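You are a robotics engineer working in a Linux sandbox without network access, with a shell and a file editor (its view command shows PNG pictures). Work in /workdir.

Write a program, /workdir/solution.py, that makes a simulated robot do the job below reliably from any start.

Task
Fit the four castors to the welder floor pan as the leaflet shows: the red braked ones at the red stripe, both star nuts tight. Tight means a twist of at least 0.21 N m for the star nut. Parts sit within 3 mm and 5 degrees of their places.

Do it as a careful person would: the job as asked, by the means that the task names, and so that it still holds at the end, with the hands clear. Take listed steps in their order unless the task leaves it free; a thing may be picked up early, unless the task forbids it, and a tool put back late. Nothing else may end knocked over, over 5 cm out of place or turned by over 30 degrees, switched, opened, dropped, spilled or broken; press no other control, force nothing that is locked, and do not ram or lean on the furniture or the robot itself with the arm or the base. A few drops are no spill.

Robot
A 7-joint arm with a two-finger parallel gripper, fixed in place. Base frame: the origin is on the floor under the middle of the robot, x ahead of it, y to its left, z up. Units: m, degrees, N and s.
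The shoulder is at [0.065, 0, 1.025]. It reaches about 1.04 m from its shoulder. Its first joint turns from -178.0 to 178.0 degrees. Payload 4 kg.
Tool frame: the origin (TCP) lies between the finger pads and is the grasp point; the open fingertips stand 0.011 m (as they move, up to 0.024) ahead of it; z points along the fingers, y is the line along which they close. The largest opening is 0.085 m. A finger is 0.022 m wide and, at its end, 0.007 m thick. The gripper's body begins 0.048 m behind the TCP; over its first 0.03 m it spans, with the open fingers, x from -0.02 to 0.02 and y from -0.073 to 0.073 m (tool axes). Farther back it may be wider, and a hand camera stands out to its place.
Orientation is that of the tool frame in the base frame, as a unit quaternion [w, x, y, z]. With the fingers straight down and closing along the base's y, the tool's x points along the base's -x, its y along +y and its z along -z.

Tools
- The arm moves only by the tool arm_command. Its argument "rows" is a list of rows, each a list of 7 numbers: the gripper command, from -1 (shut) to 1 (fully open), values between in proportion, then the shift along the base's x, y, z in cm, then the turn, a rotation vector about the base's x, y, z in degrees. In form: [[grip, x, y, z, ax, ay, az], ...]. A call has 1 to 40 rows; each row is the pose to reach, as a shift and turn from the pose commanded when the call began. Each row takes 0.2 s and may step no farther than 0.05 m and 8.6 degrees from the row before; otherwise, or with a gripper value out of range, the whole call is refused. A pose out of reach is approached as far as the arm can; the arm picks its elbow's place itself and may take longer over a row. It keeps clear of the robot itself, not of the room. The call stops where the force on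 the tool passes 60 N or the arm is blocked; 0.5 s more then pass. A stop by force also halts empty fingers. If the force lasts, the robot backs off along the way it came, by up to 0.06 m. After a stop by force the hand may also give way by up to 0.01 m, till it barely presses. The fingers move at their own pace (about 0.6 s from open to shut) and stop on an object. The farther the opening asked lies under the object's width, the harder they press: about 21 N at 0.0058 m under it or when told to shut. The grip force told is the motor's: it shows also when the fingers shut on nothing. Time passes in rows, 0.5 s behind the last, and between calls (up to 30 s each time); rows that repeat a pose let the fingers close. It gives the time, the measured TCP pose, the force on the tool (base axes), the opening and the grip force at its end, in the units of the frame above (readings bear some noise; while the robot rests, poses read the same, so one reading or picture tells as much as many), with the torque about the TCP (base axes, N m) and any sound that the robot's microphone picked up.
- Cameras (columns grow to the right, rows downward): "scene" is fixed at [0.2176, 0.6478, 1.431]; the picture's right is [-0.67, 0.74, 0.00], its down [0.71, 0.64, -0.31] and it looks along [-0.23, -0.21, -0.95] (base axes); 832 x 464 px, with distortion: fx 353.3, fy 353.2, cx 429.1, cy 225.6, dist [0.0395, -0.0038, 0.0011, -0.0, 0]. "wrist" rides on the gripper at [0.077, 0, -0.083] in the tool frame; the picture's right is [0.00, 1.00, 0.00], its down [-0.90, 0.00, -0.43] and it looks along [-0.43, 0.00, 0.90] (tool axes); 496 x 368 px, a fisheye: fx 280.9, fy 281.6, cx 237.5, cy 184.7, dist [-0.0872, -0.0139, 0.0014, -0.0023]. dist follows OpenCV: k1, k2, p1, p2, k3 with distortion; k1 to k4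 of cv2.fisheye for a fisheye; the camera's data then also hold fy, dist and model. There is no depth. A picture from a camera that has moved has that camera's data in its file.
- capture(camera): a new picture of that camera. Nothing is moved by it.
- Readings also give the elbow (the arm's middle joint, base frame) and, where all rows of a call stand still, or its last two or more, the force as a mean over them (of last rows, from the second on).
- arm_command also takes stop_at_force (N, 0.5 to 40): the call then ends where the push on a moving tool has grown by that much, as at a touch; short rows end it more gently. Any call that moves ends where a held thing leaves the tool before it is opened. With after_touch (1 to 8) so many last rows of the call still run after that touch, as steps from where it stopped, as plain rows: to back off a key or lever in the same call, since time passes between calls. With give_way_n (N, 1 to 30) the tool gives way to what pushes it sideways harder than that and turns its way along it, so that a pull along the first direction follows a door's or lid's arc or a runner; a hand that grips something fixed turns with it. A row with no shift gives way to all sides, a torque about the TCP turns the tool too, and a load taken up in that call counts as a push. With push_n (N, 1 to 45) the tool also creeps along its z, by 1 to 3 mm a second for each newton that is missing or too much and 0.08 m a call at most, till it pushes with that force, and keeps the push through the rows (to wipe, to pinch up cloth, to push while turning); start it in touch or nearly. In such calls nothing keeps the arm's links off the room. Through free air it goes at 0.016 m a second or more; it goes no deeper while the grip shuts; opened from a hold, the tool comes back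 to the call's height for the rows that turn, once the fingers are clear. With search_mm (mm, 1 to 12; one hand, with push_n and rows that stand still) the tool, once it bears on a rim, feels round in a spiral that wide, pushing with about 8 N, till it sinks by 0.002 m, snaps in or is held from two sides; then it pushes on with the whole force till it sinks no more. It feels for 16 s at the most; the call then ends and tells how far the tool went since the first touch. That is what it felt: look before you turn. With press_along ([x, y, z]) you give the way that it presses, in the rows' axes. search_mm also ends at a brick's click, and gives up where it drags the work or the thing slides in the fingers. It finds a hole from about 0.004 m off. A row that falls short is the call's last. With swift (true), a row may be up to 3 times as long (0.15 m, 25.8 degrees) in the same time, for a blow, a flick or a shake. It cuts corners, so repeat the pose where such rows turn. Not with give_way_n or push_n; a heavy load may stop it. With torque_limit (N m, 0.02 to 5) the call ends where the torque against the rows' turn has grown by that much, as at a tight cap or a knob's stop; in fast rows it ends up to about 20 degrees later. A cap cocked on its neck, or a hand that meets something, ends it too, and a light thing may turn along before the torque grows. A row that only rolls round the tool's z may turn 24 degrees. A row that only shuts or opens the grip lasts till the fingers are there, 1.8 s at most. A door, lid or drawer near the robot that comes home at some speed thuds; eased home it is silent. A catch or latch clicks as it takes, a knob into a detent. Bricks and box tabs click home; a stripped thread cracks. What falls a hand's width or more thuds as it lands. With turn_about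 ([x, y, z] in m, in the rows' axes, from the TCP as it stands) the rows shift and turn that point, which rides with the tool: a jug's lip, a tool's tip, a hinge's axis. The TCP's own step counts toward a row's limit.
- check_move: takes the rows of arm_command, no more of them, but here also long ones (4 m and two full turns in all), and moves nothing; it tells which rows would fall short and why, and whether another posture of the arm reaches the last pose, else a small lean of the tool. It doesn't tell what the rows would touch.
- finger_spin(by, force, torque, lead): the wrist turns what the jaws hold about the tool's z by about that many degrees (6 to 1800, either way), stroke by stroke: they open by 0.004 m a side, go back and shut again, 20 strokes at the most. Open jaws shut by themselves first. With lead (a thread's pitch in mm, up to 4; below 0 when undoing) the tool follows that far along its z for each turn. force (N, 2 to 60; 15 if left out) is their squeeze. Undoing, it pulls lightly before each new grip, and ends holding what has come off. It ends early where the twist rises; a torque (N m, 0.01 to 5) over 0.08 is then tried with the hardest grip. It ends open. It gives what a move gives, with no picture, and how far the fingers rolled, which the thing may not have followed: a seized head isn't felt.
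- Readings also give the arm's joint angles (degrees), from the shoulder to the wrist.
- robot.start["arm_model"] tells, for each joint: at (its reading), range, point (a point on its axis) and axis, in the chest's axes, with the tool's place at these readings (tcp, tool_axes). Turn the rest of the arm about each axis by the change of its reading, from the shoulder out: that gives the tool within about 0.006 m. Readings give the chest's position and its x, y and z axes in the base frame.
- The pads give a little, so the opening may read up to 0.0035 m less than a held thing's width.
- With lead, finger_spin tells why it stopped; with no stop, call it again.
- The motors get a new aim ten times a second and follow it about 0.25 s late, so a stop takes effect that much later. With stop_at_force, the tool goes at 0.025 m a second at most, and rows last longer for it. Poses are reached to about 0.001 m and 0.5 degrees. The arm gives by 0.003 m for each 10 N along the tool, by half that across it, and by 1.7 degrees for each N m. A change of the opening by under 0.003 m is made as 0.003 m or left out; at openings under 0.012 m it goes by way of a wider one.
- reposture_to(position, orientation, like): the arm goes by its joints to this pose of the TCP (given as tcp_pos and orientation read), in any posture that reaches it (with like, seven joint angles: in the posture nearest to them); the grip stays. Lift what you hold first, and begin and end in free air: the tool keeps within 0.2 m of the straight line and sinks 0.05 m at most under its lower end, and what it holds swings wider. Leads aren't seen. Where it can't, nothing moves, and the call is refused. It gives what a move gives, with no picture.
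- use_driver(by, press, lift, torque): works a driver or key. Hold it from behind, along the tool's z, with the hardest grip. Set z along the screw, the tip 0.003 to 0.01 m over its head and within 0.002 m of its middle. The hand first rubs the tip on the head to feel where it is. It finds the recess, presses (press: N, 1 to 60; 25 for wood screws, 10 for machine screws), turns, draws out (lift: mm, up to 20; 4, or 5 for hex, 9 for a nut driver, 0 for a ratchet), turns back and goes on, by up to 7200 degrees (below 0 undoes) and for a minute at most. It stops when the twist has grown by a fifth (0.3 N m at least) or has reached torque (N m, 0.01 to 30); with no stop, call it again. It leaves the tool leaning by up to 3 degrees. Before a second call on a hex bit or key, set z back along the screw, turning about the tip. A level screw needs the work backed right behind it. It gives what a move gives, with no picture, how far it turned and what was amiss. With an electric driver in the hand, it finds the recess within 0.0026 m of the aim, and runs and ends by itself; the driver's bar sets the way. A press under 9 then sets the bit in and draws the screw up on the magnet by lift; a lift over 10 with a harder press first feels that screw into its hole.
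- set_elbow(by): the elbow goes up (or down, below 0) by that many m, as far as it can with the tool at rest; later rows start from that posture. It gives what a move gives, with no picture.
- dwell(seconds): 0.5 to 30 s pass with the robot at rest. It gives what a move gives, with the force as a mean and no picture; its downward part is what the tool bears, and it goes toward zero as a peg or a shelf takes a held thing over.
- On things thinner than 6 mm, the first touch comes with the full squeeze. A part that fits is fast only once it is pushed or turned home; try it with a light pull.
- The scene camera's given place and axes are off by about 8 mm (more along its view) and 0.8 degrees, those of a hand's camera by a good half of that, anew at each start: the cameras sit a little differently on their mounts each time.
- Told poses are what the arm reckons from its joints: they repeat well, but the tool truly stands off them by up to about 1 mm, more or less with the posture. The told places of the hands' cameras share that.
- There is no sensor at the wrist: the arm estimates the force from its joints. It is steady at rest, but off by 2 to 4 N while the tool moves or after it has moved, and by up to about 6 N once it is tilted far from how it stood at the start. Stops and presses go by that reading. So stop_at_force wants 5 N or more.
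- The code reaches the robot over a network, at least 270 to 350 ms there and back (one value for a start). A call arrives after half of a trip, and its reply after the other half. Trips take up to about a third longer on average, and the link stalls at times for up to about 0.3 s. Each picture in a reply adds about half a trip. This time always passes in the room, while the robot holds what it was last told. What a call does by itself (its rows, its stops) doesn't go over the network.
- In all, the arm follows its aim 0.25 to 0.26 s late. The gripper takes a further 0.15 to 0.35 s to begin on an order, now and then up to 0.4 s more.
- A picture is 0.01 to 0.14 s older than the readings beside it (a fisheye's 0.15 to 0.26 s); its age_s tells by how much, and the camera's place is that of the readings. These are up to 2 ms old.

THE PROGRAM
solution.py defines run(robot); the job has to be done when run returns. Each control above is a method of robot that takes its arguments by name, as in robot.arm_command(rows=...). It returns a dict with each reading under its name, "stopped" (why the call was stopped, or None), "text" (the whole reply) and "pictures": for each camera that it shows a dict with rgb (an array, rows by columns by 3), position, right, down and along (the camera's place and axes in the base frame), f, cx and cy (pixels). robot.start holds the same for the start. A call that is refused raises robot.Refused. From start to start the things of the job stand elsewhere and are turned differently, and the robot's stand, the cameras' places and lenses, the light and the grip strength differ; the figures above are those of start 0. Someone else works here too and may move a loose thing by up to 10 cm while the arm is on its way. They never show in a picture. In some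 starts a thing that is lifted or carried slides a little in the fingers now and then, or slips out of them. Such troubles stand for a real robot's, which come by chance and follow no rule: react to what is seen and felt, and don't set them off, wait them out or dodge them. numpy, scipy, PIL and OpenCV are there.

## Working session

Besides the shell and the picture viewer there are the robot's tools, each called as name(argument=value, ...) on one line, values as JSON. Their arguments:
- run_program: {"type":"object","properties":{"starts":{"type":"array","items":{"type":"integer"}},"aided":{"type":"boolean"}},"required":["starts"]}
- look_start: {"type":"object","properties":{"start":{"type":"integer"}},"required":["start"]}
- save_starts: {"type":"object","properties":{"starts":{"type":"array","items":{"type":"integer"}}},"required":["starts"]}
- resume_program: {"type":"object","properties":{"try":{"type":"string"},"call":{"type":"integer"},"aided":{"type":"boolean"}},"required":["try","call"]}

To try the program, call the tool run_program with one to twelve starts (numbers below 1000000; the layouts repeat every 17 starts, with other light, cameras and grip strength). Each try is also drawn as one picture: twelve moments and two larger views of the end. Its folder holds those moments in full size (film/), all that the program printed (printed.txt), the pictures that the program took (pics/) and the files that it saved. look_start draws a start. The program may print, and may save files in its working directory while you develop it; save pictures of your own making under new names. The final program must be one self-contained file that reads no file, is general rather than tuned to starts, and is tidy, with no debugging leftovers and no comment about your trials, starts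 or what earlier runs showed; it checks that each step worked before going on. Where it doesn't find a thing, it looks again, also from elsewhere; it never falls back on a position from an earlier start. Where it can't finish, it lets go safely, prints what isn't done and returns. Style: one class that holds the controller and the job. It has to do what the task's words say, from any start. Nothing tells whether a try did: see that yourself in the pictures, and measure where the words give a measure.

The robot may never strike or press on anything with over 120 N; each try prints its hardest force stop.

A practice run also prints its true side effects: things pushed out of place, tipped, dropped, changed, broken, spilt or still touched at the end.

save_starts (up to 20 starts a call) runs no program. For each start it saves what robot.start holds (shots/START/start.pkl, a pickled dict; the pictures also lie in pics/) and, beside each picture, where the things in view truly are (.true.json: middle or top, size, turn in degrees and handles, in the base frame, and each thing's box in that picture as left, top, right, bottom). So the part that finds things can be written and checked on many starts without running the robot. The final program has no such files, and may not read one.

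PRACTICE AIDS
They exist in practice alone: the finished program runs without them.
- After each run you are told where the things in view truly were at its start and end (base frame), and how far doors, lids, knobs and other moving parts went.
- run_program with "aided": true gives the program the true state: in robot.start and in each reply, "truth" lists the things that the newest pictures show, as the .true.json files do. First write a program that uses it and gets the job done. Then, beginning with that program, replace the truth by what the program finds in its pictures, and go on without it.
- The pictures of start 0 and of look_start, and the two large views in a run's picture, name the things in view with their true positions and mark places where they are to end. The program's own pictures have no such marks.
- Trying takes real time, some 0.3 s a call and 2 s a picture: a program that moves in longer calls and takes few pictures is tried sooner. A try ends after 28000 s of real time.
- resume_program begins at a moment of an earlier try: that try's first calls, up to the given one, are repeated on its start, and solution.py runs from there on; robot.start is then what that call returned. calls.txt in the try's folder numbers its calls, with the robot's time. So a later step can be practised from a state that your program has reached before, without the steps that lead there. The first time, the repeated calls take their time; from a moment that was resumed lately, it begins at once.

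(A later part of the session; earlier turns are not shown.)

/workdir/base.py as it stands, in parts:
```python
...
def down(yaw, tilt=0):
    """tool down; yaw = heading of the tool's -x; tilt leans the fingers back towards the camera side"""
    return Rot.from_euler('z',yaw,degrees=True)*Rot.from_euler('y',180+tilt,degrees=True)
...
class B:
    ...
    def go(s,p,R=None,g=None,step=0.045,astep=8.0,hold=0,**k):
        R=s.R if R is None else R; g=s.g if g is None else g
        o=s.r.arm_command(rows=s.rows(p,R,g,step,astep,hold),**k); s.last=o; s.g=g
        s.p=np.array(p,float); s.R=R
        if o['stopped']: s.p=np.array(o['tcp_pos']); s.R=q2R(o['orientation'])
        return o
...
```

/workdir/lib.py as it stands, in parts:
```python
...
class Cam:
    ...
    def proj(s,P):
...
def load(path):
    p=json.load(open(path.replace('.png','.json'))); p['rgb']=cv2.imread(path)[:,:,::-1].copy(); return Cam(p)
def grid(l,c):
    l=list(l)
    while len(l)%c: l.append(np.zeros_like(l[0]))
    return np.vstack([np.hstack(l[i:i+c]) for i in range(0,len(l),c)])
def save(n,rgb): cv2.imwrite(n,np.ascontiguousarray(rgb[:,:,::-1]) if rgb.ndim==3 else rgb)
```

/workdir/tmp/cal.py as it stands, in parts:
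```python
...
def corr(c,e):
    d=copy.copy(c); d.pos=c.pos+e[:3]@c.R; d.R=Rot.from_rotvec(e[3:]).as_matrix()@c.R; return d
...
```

View /workdir/tmp/a.png

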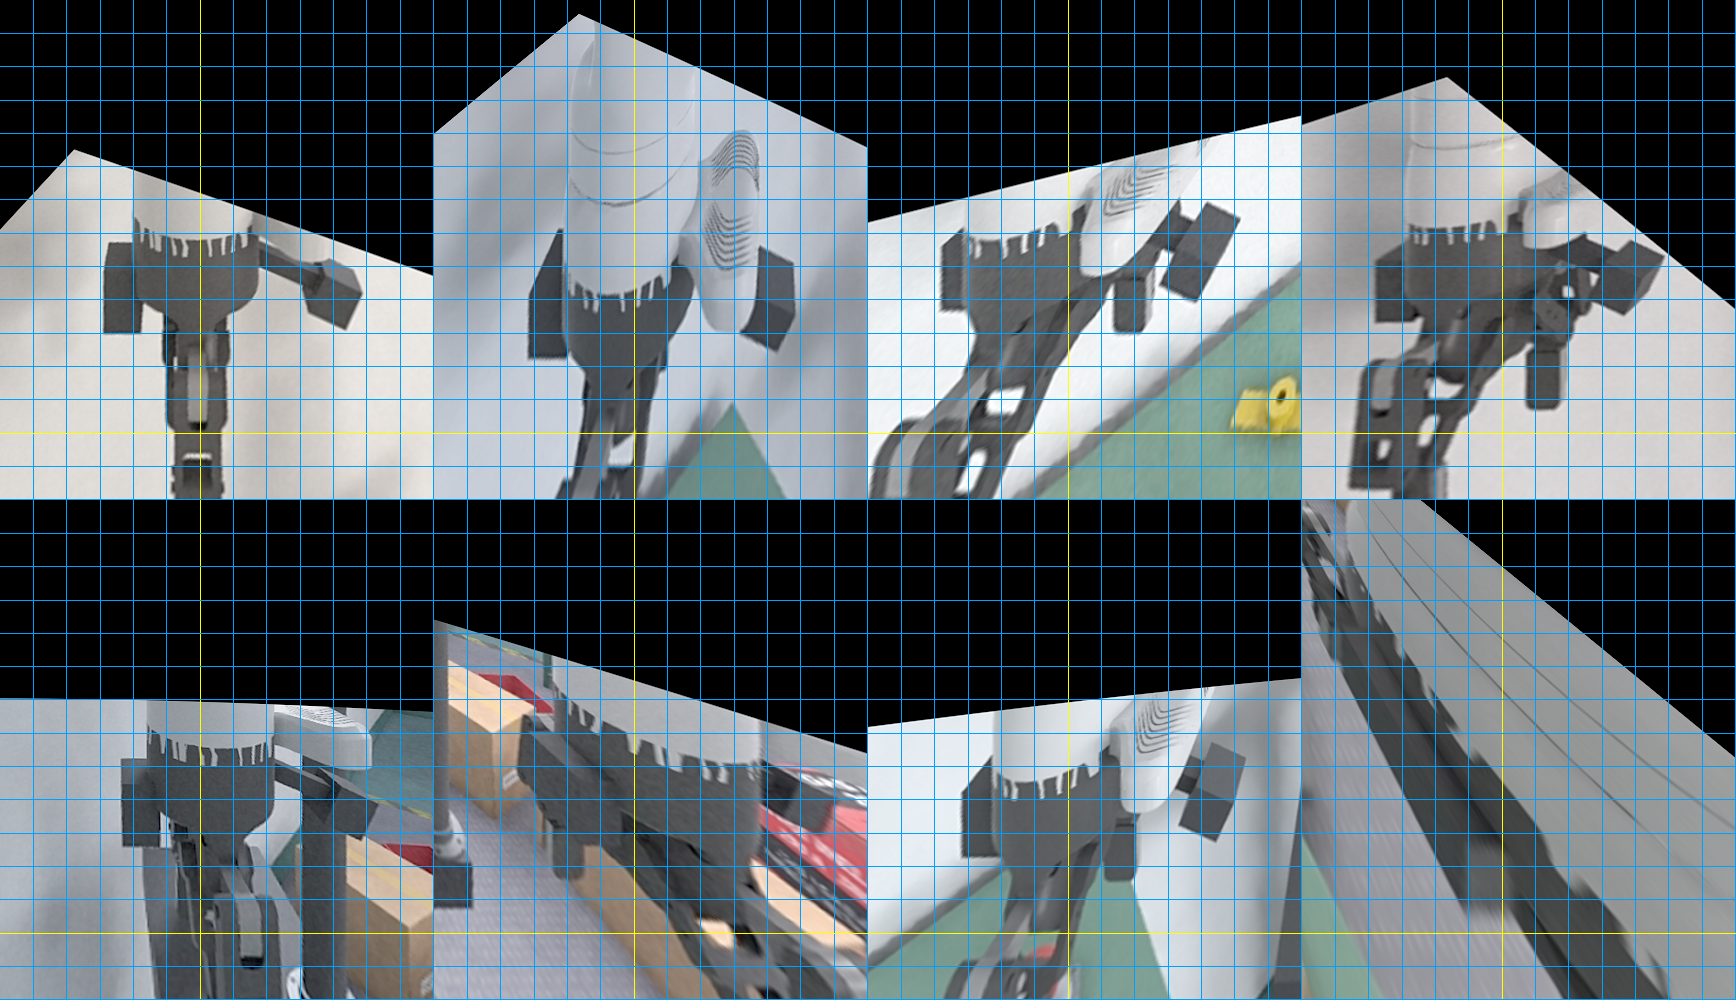

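```bash
cd /workdir; cat base.py > solution.py; cat >> solution.py <<'E'
def tr(b,c,names):
    o=b.r.capture(camera='scene')
    for t in o['truth']:
        if any(n in t['name'] for n in names) and np.hypot(t['centre'][0]-c[0],t['centre'][1]-c[1])<.07: print('   ',t['name'],t['centre'],t.get('yaw'),t.get('tilt'),t.get('now'))
    o=b.r.capture(camera='wrist')
    for t in o['truth']:
        if any(n in t['name'] for n in names) and np.hypot(t['centre'][0]-c[0],t['centre'][1]-c[1])<.07: print('  w',t['name'],t['centre'],t.get('yaw'),t.get('tilt'),t.get('now'))
def run(robot):
    b=B(robot)
    def test(c,yaw,psi,off,z,tag):
        c=np.array(c); u=np.array([np.cos(np.radians(yaw)),np.sin(np.radians(yaw))]); p=c+off*u
        b.go([*p,.86],down(psi),g=.6); b.go([*p,z],step=.02); robot.capture(camera='wrist')
        b.go(b.p,g=-1,hold=5); print(tag,b.last['opening'],b.last['grip_force'],b.last['ft_force'],b.last['tcp_pos']); tr(b,c,['castor'])
        b.go([*p,z+.03],step=.01,hold=5);print(' lifted',b.last['opening'],b.last['ft_force']); tr(b,c,['castor'])
        b.go([p[0]+.03,p[1],z+.06],down(psi+30));b.go([*p,z+.03],down(psi),hold=10); tr(b,c,['castor'])
        b.go([*p,z+.0005],step=.005); b.go(b.p,g=.6,hold=3); b.go([*p,.86]); tr(b,c,['castor'])
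    test((.118,.446),-50,-50,.014,.771,'axle')
    test((.145,.585),-106,-106,.014,.801,'wheel sides')
    test((.582,.306),6,-84,.014,.775,'tread')
    test((.438,.185),179,-181,.003,.772,'fork')
    # pins from the side
    a=np.radians(-39);u=np.array([np.cos(a),np.sin(a),0]);v=np.array([-u[1],u[0],0]);c=np.array([.378,.4094,.75])
    b.go([.379,.41,.9],down(-100),g=1)
    b.go(c+.092*u+.03*v+[0,0,.05],down(-129+180-90,-25));robot.capture(camera='wrist')
    b.go(c+.112*u+.0475*v+[0,0,.02],down(-39,-25));robot.capture(camera='wrist')
    b.go(c+.092*u+.0675*v+[0,0,.06],down(-39,0))
    b.go(c+.1*u+.0675*v+[0,0,.025],down(-39,25));robot.capture(camera='wrist')
    b.go(c+.1*u+.0675*v+[0,0,.06],down(-39,0))
    b.go(c+.11*u+[0,0,.06],down(-39,0))
    b.go(c+.11*u+[0,0,.03],down(-39,-30));robot.capture(camera='wrist')
    b.go(c+.11*u+[0,0,.08],down(-39,0))
    b.go(c+.15*u+[0,0,.04],down(-39,10));robot.capture(camera='wrist')
    b.go(c+.15*u+[0,0,.14],down(-39,0))
E
```

```text
(no output)
```

run_program(starts=[12], aided=true)

```text
start 12: the program ran to its end; ended at 128 s after 88 calls; force stops 0; side effects: none; picture: runs/006_start12/film.png
truly, at the start (base frame, m): welder floor pan middle [0.379, 0.41, 0.756], turned -39.0 degrees; braked castor middle [0.438, 0.185, 0.732], turned 179.0 degrees; braked castor middle [0.118, 0.446, 0.732], turned -50.0 degrees; clamp bar middle [0.042, 0.509, 0.739], turned -8.0 degrees; wide washer middle [0.191, 0.364, 0.746], turned -35.0 degrees; plain castor middle [0.145, 0.585, 0.732], turned -106.0 degrees; plain castor middle [0.582, 0.306, 0.732], turned 6.0 degrees; clamp bar middle [0.452, 0.062, 0.739], turned -91.0 degrees; wide washer middle [0.239, 0.33, 0.746], turned -35.0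 degrees; star nut middle [0.107, 0.347, 0.736], turned -130.0 degrees; star nut middle [0.312, 0.211, 0.736], turned -161.0 degrees; braked castor wheel middle [0.424, 0.185, 0.771], turned to -0.0 degrees (shut 0.0, open 360.0); braked castor fork middle [0.433, 0.185, 0.752], turned to 0.0 degrees (shut 0.0, open 360.0); plain castor wheel middle [0.596, 0.308, 0.771], turned to -0.0 degrees (shut 0.0, open 360.0); plain castor fork middle [0.587, 0.307, 0.752], turned to 0.0 degrees (shut 0.0, open 360.0); braked castor pedal middle [0.403, 0.186, 0.742], turned to -0.0 degrees (shut 0.0, open 24.0)
truly, at the end (base frame, m): welder floor pan middle [0.379, 0.411, 0.756], turned -39.0 degrees; braked castor middle [0.438, 0.185, 0.732], turned 180.0 degrees; braked castor middle [0.118, 0.446, 0.732], turned -50.0 degrees; clamp bar middle [0.042, 0.509, 0.739], turned -8.0 degrees; wide washer middle [0.191, 0.364, 0.746], turned -35.0 degrees; plain castor middle [0.145, 0.586, 0.732], turned -108.0 degrees; plain castor middle [0.582, 0.306, 0.732], turned 5.0 degrees; clamp bar middle [0.452, 0.062, 0.739], turned -91.0 degrees; wide washer middle [0.239, 0.33, 0.746], turned -35.0 degrees; star nut middle [0.107, 0.347, 0.736], turned -130.0 degrees; star nut middle [0.312, 0.211, 0.736], turned -161.0 degrees; plain castor wheel middle [0.596, 0.307, 0.771], turned to -0.6 degrees (shut 0.0, open 360.0); plain castor fork middle [0.587, 0.307, 0.752], turned to 0.8 degrees (shut 0.0, open 360.0); braked castor wheel middle [0.424, 0.185, 0.771], turned to 0.0 degrees (shut 0.0, open 360.0); braked castor fork middle [0.433, 0.185, 0.752], turned to -0.6 degrees (shut 0.0, open 360.0); braked castor pedal middle [0.404, 0.185, 0.742], turned to -0.0 degrees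 (shut 0.0, open 24.0)
truly, parts that move: braked castor wheel turns from 0 (shut) to 360 (open) degrees: -0 at the start, -0.3 to -0 on the way, 0 at the end; braked castor fork turns from 0 (shut) to 360 (open) degrees: 0 at the start, -0.7 to 0 on the way, -0.6 at the end; plain castor wheel turns from 0 (shut) to 360 (open) degrees: -0 at the start, -0.7 to 22.3 on the way, -0.6 at the end; plain castor fork turns from 0 (shut) to 360 (open) degrees: 0 at the start, 0 to 3.1 on the way, 0.8 at the end; braked castor pedal turns from 0 (shut) to 24 (open) degrees: -0 at the start, -0 to -0 on the way, -0 at the end
[0.595, 0.308, 0.78] None None 0.3
  w plain castor [0.598, 0.308, 0.76] 6.0 22 None
  w plain castor wheel [0.596, 0.308, 0.801] None None 21.9
  w plain castor fork [0.595, 0.308, 0.78] None None 0.3
    plain castor [0.582, 0.306, 0.732] 5.0 0 None
    plain castor wheel [0.596, 0.307, 0.771] None None -0.6
    plain castor fork [0.587, 0.307, 0.752] None None 0.8
  w plain castor [0.582, 0.306, 0.732] 5.0 0 None
  w plain castor wheel [0.596, 0.307, 0.771] None None -0.6
  w plain castor fork [0.587, 0.307, 0.752] None None 0.8
fork 0.0301 23.6 [1.2, -0.8, 2.6] [0.4353, 0.1849, 0.7734]
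    braked castor [0.438, 0.185, 0.732] 180.0 0 None
    braked castor wheel [0.424, 0.185, 0.771] None None -0.0
    braked castor fork [0.433, 0.185, 0.752] None None -0.6
    braked castor pedal [0.404, 0.186, 0.742] None None -0.0
  w braked castor [0.438, 0.185, 0.732] 180.0 0 None
  w braked castor wheel [0.424, 0.185, 0.771] None None -0.0
  w braked castor fork [0.433, 0.185, 0.752] None None -0.6
  w braked castor pedal [0.404, 0.186, 0.742] None None -0.0
 lifted 0.0301 [0.5, -0.5, -1.1]
    braked castor [0.438, 0.185, 0.761] 180.0 0 None
    braked castor wheel [0.424, 0.185, 0.799] None None -0.0
    braked castor fork [0.433, 0.185, 0.78] None None -0.7
    braked castor pedal [0.404, 0.186, 0.771] None None -0.0
  w braked castor [0.438, 0.185, 0.761] 180.0 0 None
  w braked castor wheel [0.424, 0.185, 0.8] None None -0.0
  w braked castor fork [0.433, 0.185, 0.78] None None -0.7
  w braked castor pedal [0.404, 0.186, 0.771] None None -0.0
    braked castor [0.438, 0.185, 0.761] 180.0 0 None
    braked castor wheel [0.424, 0.185, 0.8] None None -0.0
    braked castor fork [0.433, 0.185, 0.781] None None -0.7
    braked castor pedal [0.404, 0.186, 0.771] None None -0.0
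  w braked castor [0.438, 0.185, 0.761] 180.0 0 None
  w braked castor wheel [0.424, 0.185, 0.8] None None -0.0
  w braked castor fork [0.433, 0.185, 0.781] None None -0.7
  w braked castor pedal [0.404, 0.186, 0.771] None None -0.0
    braked castor [0.438, 0.185, 0.732] 180.0 0 None
    braked castor wheel [0.424, 0.185, 0.771] None None 0.0
    braked castor fork [0.433, 0.185, 0.752] None None -0.6
    braked castor pedal [0.404, 0.185, 0.742] None None -0.0
  w braked castor [0.438, 0.185, 0.732] 180.0 0 None
  w braked castor wheel [0.424, 0.185, 0.771] None None 0.0
  w braked castor fork [0.433, 0.185, 0.752] None None -0.6
  w braked castor pedal [0.404, 0.185, 0.742] None None -0.0
```

```bash
cd /workdir; grep -v '^  w\|pedal' runs/006_start12/printed.txt | head -52; python3 -c "
from lib import *
import glob
fs=sorted(glob.glob('runs/006_start12/pics/*_wrist.png'))[1:]
print([f[-13:-10] for f in fs])
ims=[load(f).rgb for f in fs]
up=lambda i:cv2.resize(i[120:368,110:370],None,fx=1.9,fy=1.9,interpolation=cv2.INTER_CUBIC)
save('tmp/a.png',grid([up(ims[i]) for i in (0,2,7,12,15,17)],3))
up=lambda i:cv2.resize(i[60:340,90:390],None,fx=2.6,fy=2.6,interpolation=cv2.INTER_CUBIC)
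save('tmp/b.png',grid([up(ims[i]) for i in (21,22,23,24)],2))
"
```

```text
axle 0.0317 23.0 [0.8, -1.8, 3.5] [0.1271, 0.4356, 0.7716]
    braked castor [0.118, 0.446, 0.732] -50.0 0 None
    braked castor wheel [0.127, 0.435, 0.771] None None -0.1
    braked castor fork [0.122, 0.442, 0.752] None None 0.0
 lifted 0.0295 [0.5, -1.5, -1.9]
    braked castor [0.118, 0.446, 0.76] -50.0 0 None
    braked castor wheel [0.127, 0.435, 0.799] None None -0.1
    braked castor fork [0.121, 0.442, 0.779] None None -0.1
    braked castor [0.118, 0.446, 0.756] -50.0 1 None
    braked castor wheel [0.127, 0.435, 0.795] None None -0.1
    braked castor fork [0.121, 0.442, 0.776] None None -0.1
    braked castor [0.118, 0.446, 0.732] -50.0 0 None
    braked castor wheel [0.127, 0.435, 0.771] None None -0.3
    braked castor fork [0.121, 0.442, 0.752] None None -0.1
wheel sides 0.0193 23.7 [1.6, -0.3, 4.8] [0.1414, 0.5723, 0.8029]
    plain castor [0.145, 0.586, 0.732] -108.0 0 None
    plain castor wheel [0.141, 0.572, 0.771] None None 0.2
    plain castor fork [0.144, 0.581, 0.752] None None 2.4
 lifted 0.0193 [0.6, -0.2, -1.2]
    plain castor [0.141, 0.571, 0.758] -109.0 22 None
    plain castor wheel [0.141, 0.572, 0.799] None None 21.7
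    plain castor fork [0.141, 0.573, 0.778] None None 3.1
    plain castor [0.141, 0.571, 0.752] -109.0 22 None
    plain castor wheel [0.141, 0.572, 0.793] None None 22.3
    plain castor fork [0.142, 0.573, 0.772] None None 3.1
    plain castor [0.145, 0.586, 0.732] -108.0 0 None
    plain castor wheel [0.141, 0.572, 0.771] None None 0.5
    plain castor fork [0.144, 0.581, 0.752] None None 2.4
tread 0.0497 23.6 [0.7, -0.2, 0.2] [0.5965, 0.3076, 0.7754]
    plain castor [0.582, 0.306, 0.733] 6.0 0 None
    plain castor wheel [0.596, 0.308, 0.771] None None -0.7
    plain castor fork [0.587, 0.307, 0.752] None None 0.1
 lifted 0.0497 [0.8, -0.9, -1.2]
    plain castor [0.598, 0.308, 0.76] 5.0 22 None
    plain castor wheel [0.596, 0.308, 0.801] None None 21.1
    plain castor fork [0.595, 0.307, 0.78] None None 0.3
    plain castor [0.598, 0.308, 0.76] 6.0 22 None
    plain castor wheel [0.596, 0.308, 0.801] None None 21.9
    plain castor fork [0.595, 0.308, 0.78] None None 0.3
    plain castor [0.582, 0.306, 0.732] 5.0 0 None
    plain castor wheel [0.596, 0.307, 0.771] None None -0.6
    plain castor fork [0.587, 0.307, 0.752] None None 0.8
fork 0.0301 23.6 [1.2, -0.8, 2.6] [0.4353, 0.1849, 0.7734]
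    braked castor [0.438, 0.185, 0.732] 180.0 0 None
    braked castor wheel [0.424, 0.185, 0.771] None None -0.0
    braked castor fork [0.433, 0.185, 0.752] None None -0.6
 lifted 0.0301 [0.5, -0.5, -1.1]
    braked castor [0.438, 0.185, 0.761] 180.0 0 None
    braked castor wheel [0.424, 0.185, 0.799] None None -0.0
    braked castor fork [0.433, 0.185, 0.78] None None -0.7
    braked castor [0.438, 0.185, 0.761] 180.0 0 None
    braked castor wheel [0.424, 0.185, 0.8] None None -0.0
['003', '007', '010', '015', '021', '024', '028', '031', '036', '042', '046', '049', '052', '057', '063', '067', '070', '073', '078', '084', '088', '090', '093', '098', '102']
```

View /workdir/tmp/a.png

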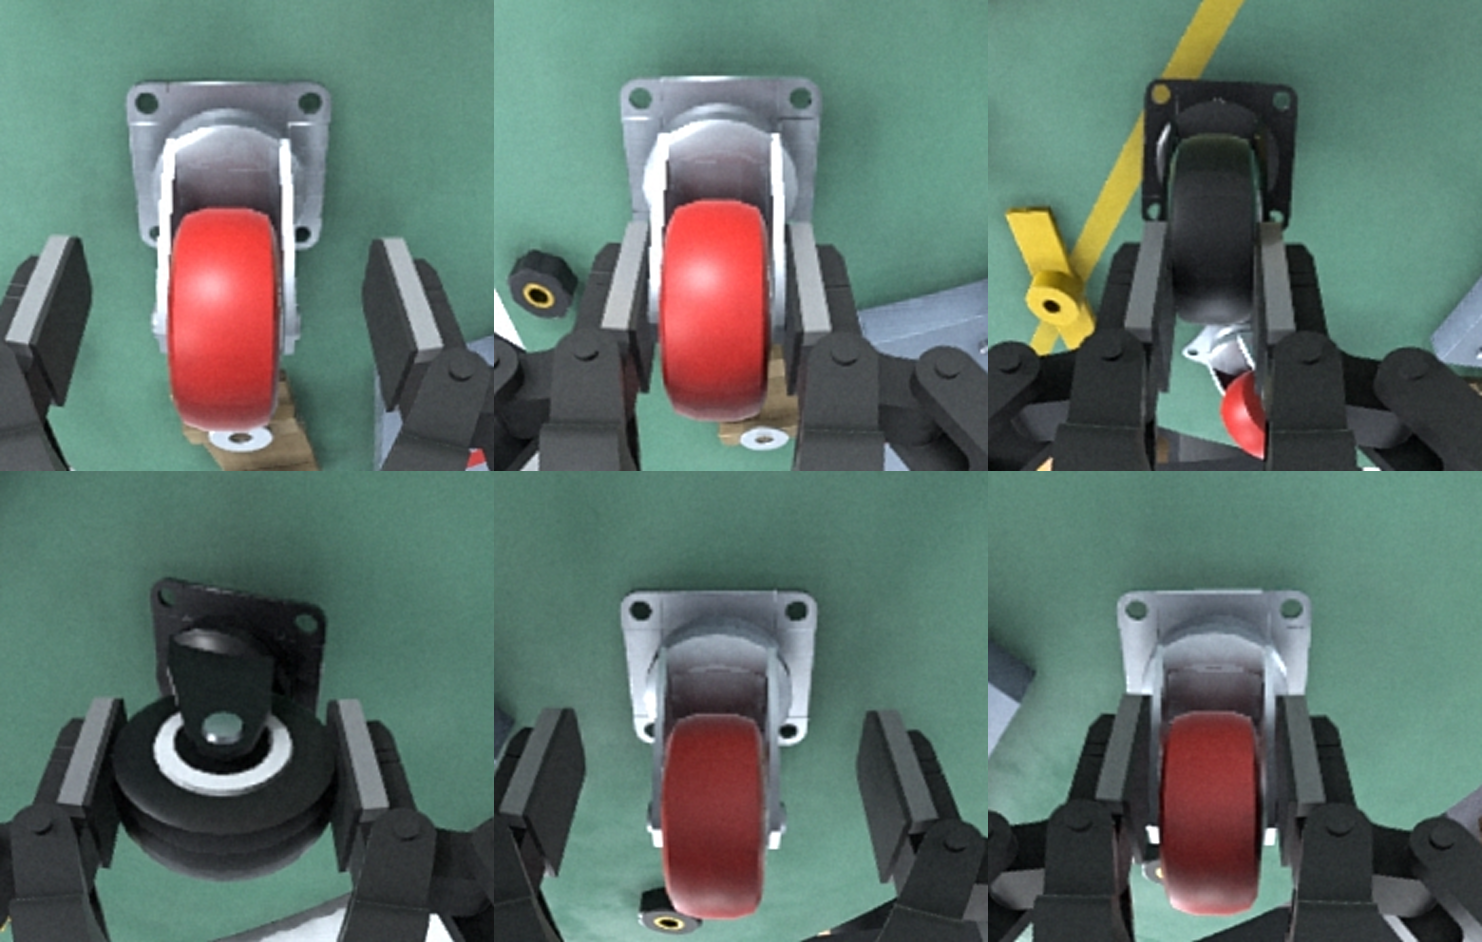

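View /workdir/tmp/b.png

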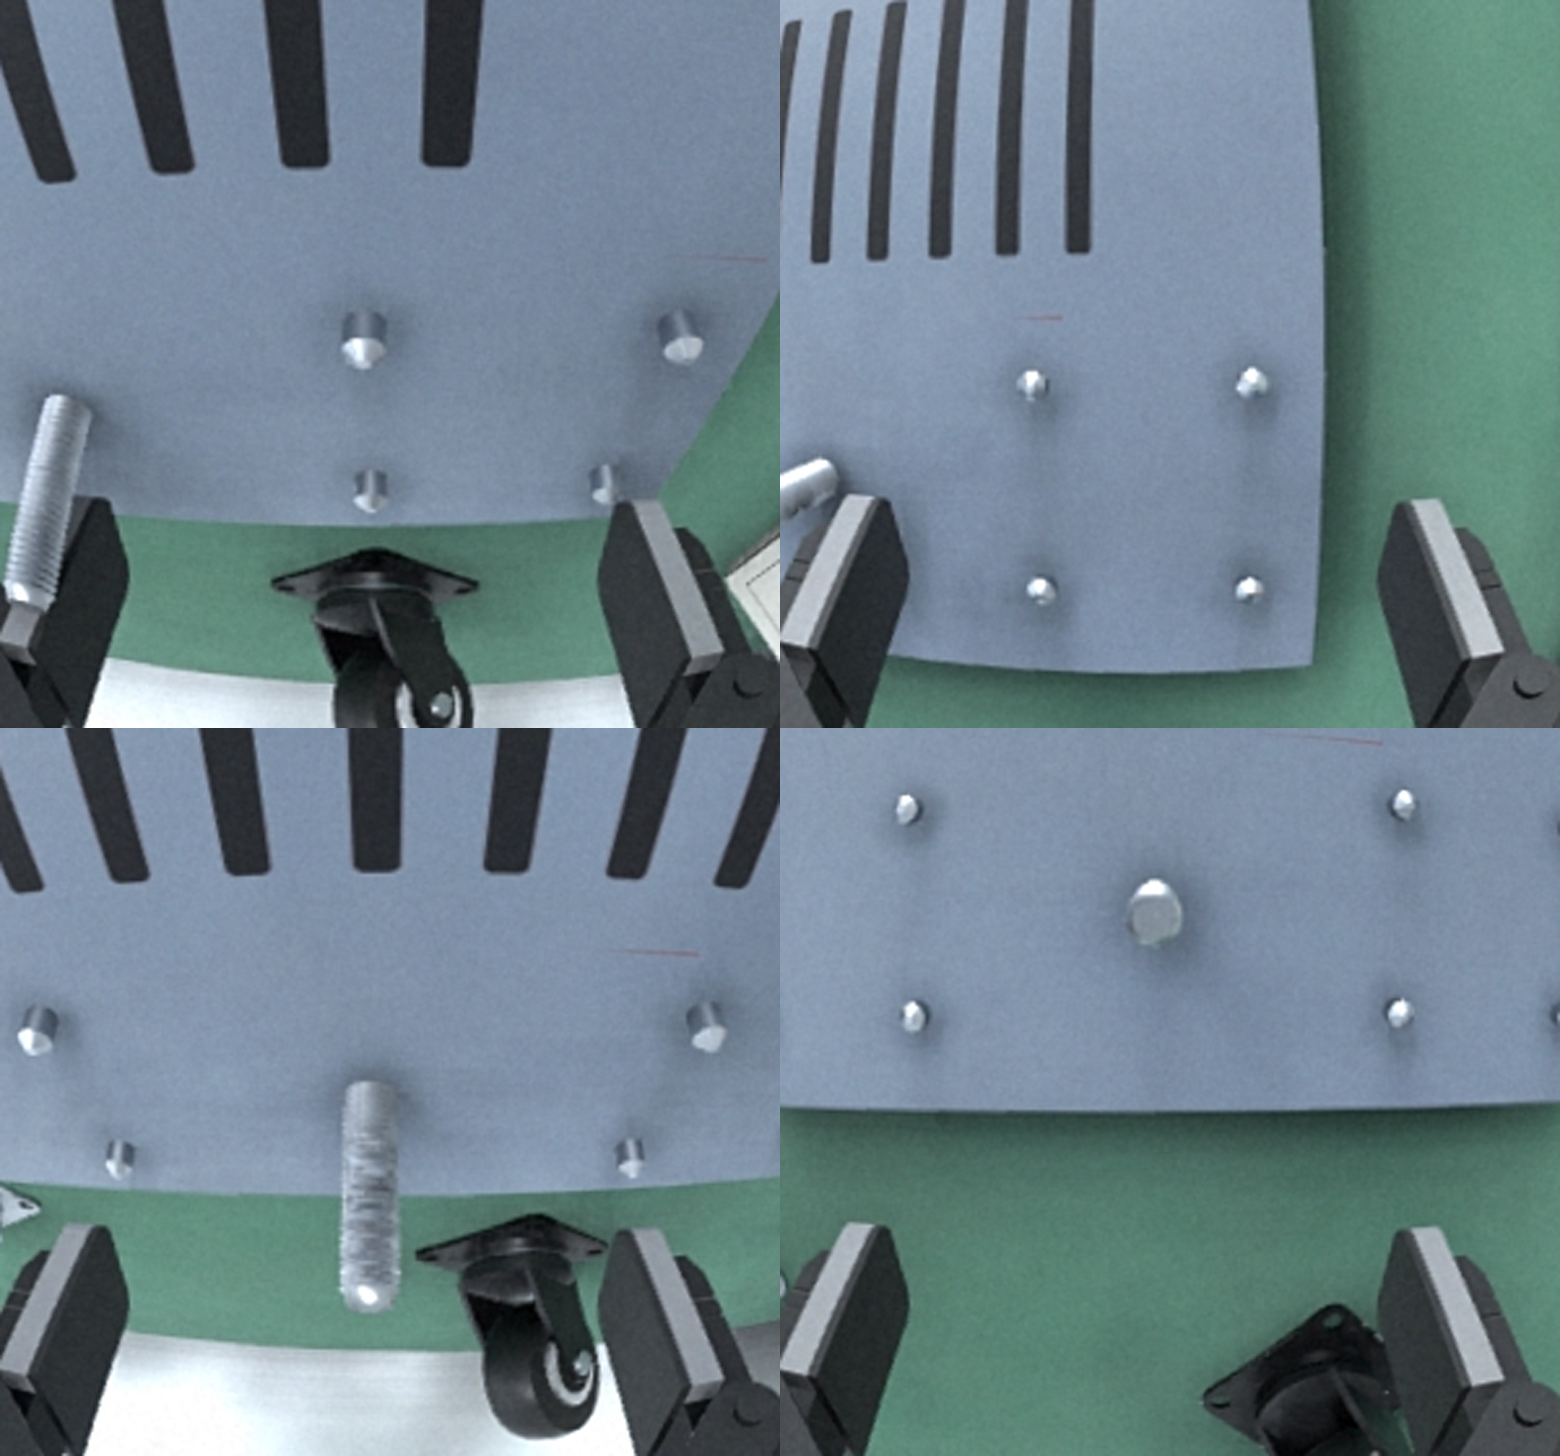

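```bash
cd /workdir; cat > tmp/meas.py <<'E'
import sys; sys.path.insert(0,'.'); sys.path.insert(0,'tmp')
from cal import *
x=np.load('tmp/x12.npy')
def pl(c,o,u,v,h=.04,res=.0002,step=.01):
    a=np.arange(-h,h,res); X,Y=np.meshgrid(a,-a-res); P=np.array(o)+X[...,None]*u+Y[...,None]*v
    uv=c.proj(P).astype(np.float32); im=cv2.remap(c.rgb,uv[...,0],uv[...,1],cv2.INTER_CUBIC); im=(255*(im/255.)**.8).astype(np.uint8); n=len(a)
    for k in np.arange(-h,h+1e-9,step):
        for j in np.arange(-h,h+1e-9,step): cv2.drawMarker(im,(int(round((k+h)/res)),int(round((j+h)/res))),(255,0,255) if abs(k)+abs(j)>1e-6 else (0,255,255),0,7,1)
    return im
def ax(y): a=np.radians(y); return np.array([np.cos(a),np.sin(a),0]),np.array([-np.sin(a),np.cos(a),0])
Z=np.array([0,0,1.])
if __name__=='__main__':
    L=lambda r,n:corr(load(f'runs/{r}_start12/pics/{n}_wrist.png'),x[:6])
    u,v=ax(-50); c=np.array([.118,.446,.7325])
    o=[pl(L('006','003'),c,u,v),pl(L('005','034'),c+.01*u+[0,0,.0095],u,v),pl(L('005','037'),c+.01*u+[0,0,.0275]+.0135*v,u,Z),pl(L('005','037'),c+.01*u+[0,0,.0275]+.01*v,u,Z)]
    u,v=ax(-8+90); c=np.array([.042,.509,.747])
    o+=[pl(L('005','071'),c,u,v),pl(L('005','079'),c-[0,0,.013],u,v,.05,.00025)]
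    o+=[pl(L('005','092'),[.107,.347,.743],u,v,.02,.0001,.005)]
    u,v=ax(-35); o+=[pl(L('005','112'),[.191,.364,.747],u,v,.02,.0001,.005)]
    u,v=ax(np.degrees(x[9])); c=x[6:9].copy()
    o+=[pl(L('006','098'),c+.092*u+[0,0,.02],v,Z,.02,.0001,.005),pl(L('006','098'),c+.072*u+.0475*v,v,Z,.02,.0001,.005),pl(L('006','102'),c+.092*u+[0,0,.033],u,v,.02,.0001,.005),pl(L('006','093'),c+.092*u+.0675*v+[0,0,.004],u,v)]
    save('tmp/a.png',grid([i[:400,:400] for i in o],4))
E
python3 tmp/meas.py
```

```text
(no output)
```

View /workdir/tmp/a.png

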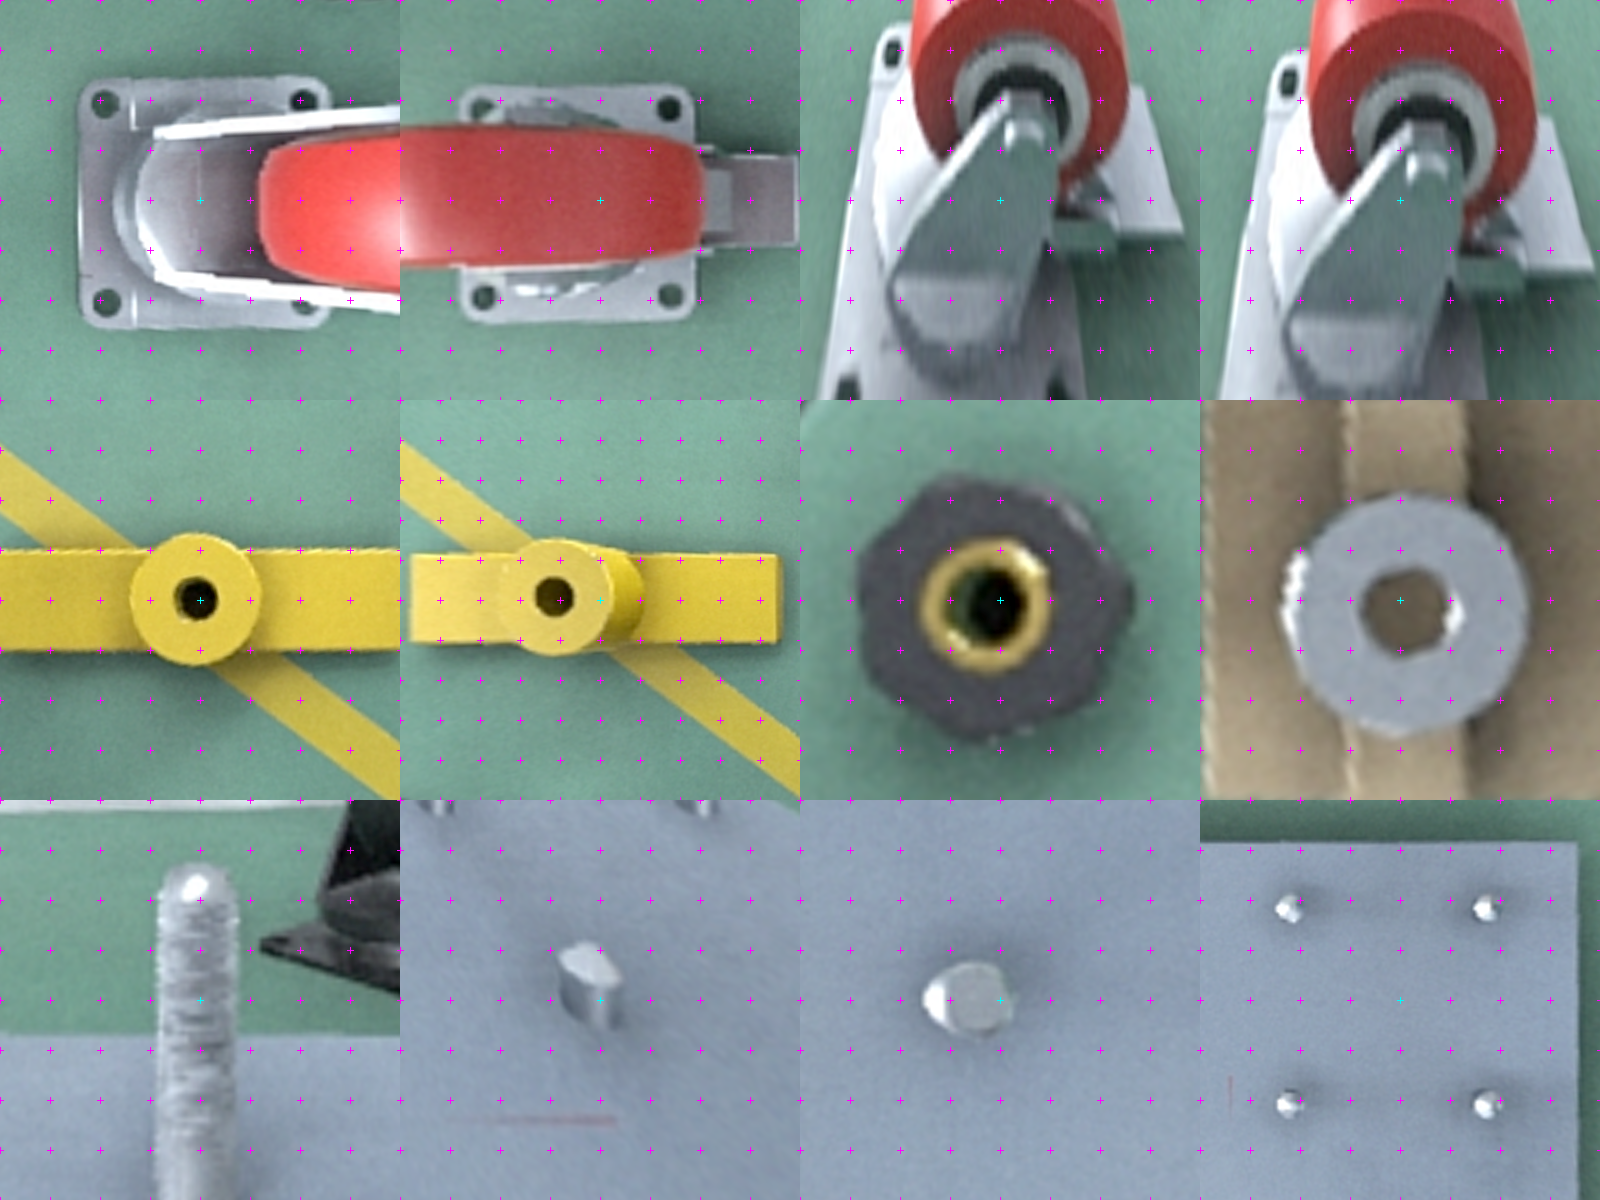

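```bash
cd /workdir; cat > tmp/col.py <<'E'
import sys; sys.path.insert(0,'.')
from lib import *
def norm(rgb):
    f=cv2.GaussianBlur(rgb.astype(np.float32),(0,0),.6)+4; l=np.log(f)
    m=(2*l[...,1]-l[...,0]-l[...,2]>.28)&(l[...,1]-l[...,0]>.15)&(l[...,1]>l[...,2]-.05)&(f[...,1]>50)
    ref=np.median(l[m],0); return l-ref,np.exp(ref),m.mean()
rows={}
for s in list(range(17))+[20,26]:
  for cn in('scene','wrist'):
    c=load(f'shots/{s}/pics/000_{cn}.png'); l,ref,fr=norm(c.rgb)
    if s<6 or cn=='scene': print(s,cn,ref.round(),round(fr,2),end=' | ')
    for t in json.load(open(f'shots/{s}/pics/000_{cn}.true.json'))['things']:
        if 'yaw' not in t: continue
        a=np.radians(t['yaw']);u=np.array([np.cos(a),np.sin(a),0]);v=np.array([-u[1],u[0],0]);p=np.array(t['centre']);Z=np.array([0,0,1])
        b=t.get('box')
        if not b: continue
        pt={'welder floor pan':[('pan',p+.06*v+.03*u+.02*v-.006*Z)],'braked castor':[('red',p+.014*u+.05*Z)],'plain castor':[('black',p+.01*u+.035*Z)],'clamp bar':[('yellow',p+.025*v)],'washer rest':[('wood',p)]}.get(t['name'],[])
        for n,q in pt:
            uv=c.proj(q)-c.proj(p)+np.array([(b[0]+b[2])/2,(b[1]+b[3])/2]) if n in('yellow','wood') else c.proj(q)
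            x,y=uv.round().astype(int)
            if 0<=x<l.shape[1] and 0<=y<l.shape[0] and cn=='scene': k=l[y,x]; rows.setdefault(n,[]).append([k[0]-k[1],k[2]-k[1],k[1]])
print()
for n,r in rows.items(): print(n,len(r),np.percentile(r,[10,50,90],axis=0).T.round(2).tolist())
E
python3 tmp/col.py
```

```text
0 scene [ 85. 123. 112.] 0.32 | 0 wrist [ 96. 137. 122.] 0.29 | 1 scene [ 86. 114.  94.] 0.29 | 1 wrist [ 87. 121. 102.] 0.27 | 2 scene [ 83. 119. 106.] 0.33 | 2 wrist [ 84. 121. 108.] 0.34 | 3 scene [68. 97. 89.] 0.17 | 3 wrist [ 80. 116. 103.] 0.3 | 4 scene [59. 87. 82.] 0.19 | 4 wrist [ 73. 106.  99.] 0.31 | 5 scene [69. 94. 79.] 0.3 | 5 wrist [64. 91. 81.] 0.38 | 6 scene [65. 88. 76.] 0.2 | 7 scene [ 74. 105.  97.] 0.28 | 8 scene [ 72. 105.  96.] 0.21 | 9 scene [ 78. 111.  98.] 0.21 | 10 scene [68. 91. 78.] 0.19 | 11 scene [ 69. 100.  93.] 0.26 | 12 scene [ 90. 126. 109.] 0.21 | 13 scene [68. 99. 90.] 0.18 | 14 scene [ 93. 129. 116.] 0.35 | 15 scene [71. 98. 84.] 0.16 | 16 scene [ 69. 105.  98.] 0.21 | 20 scene [ 69. 101.  93.] 0.26 | 26 scene [ 98. 136. 111.] 0.17 | 
pan 19 [[0.23, 0.23, 0.24], [0.25, 0.26, 0.27], [-0.06, 0.04, 0.06]]
red 38 [[0.59, 1.34, 1.52], [0.07, 0.12, 0.16], [-0.93, -0.67, -0.18]]
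yellow 38 [[0.5, 0.51, 0.53], [-1.14, -1.03, -0.9], [0.06, 0.26, 0.37]]
black 37 [[0.18, 0.31, 0.33], [0.11, 0.15, 0.19], [-1.21, -0.88, -0.25]]
wood 15 [[0.46, 0.48, 0.49], [-0.11, -0.1, -0.09], [-0.29, -0.2, -0.1]]
```

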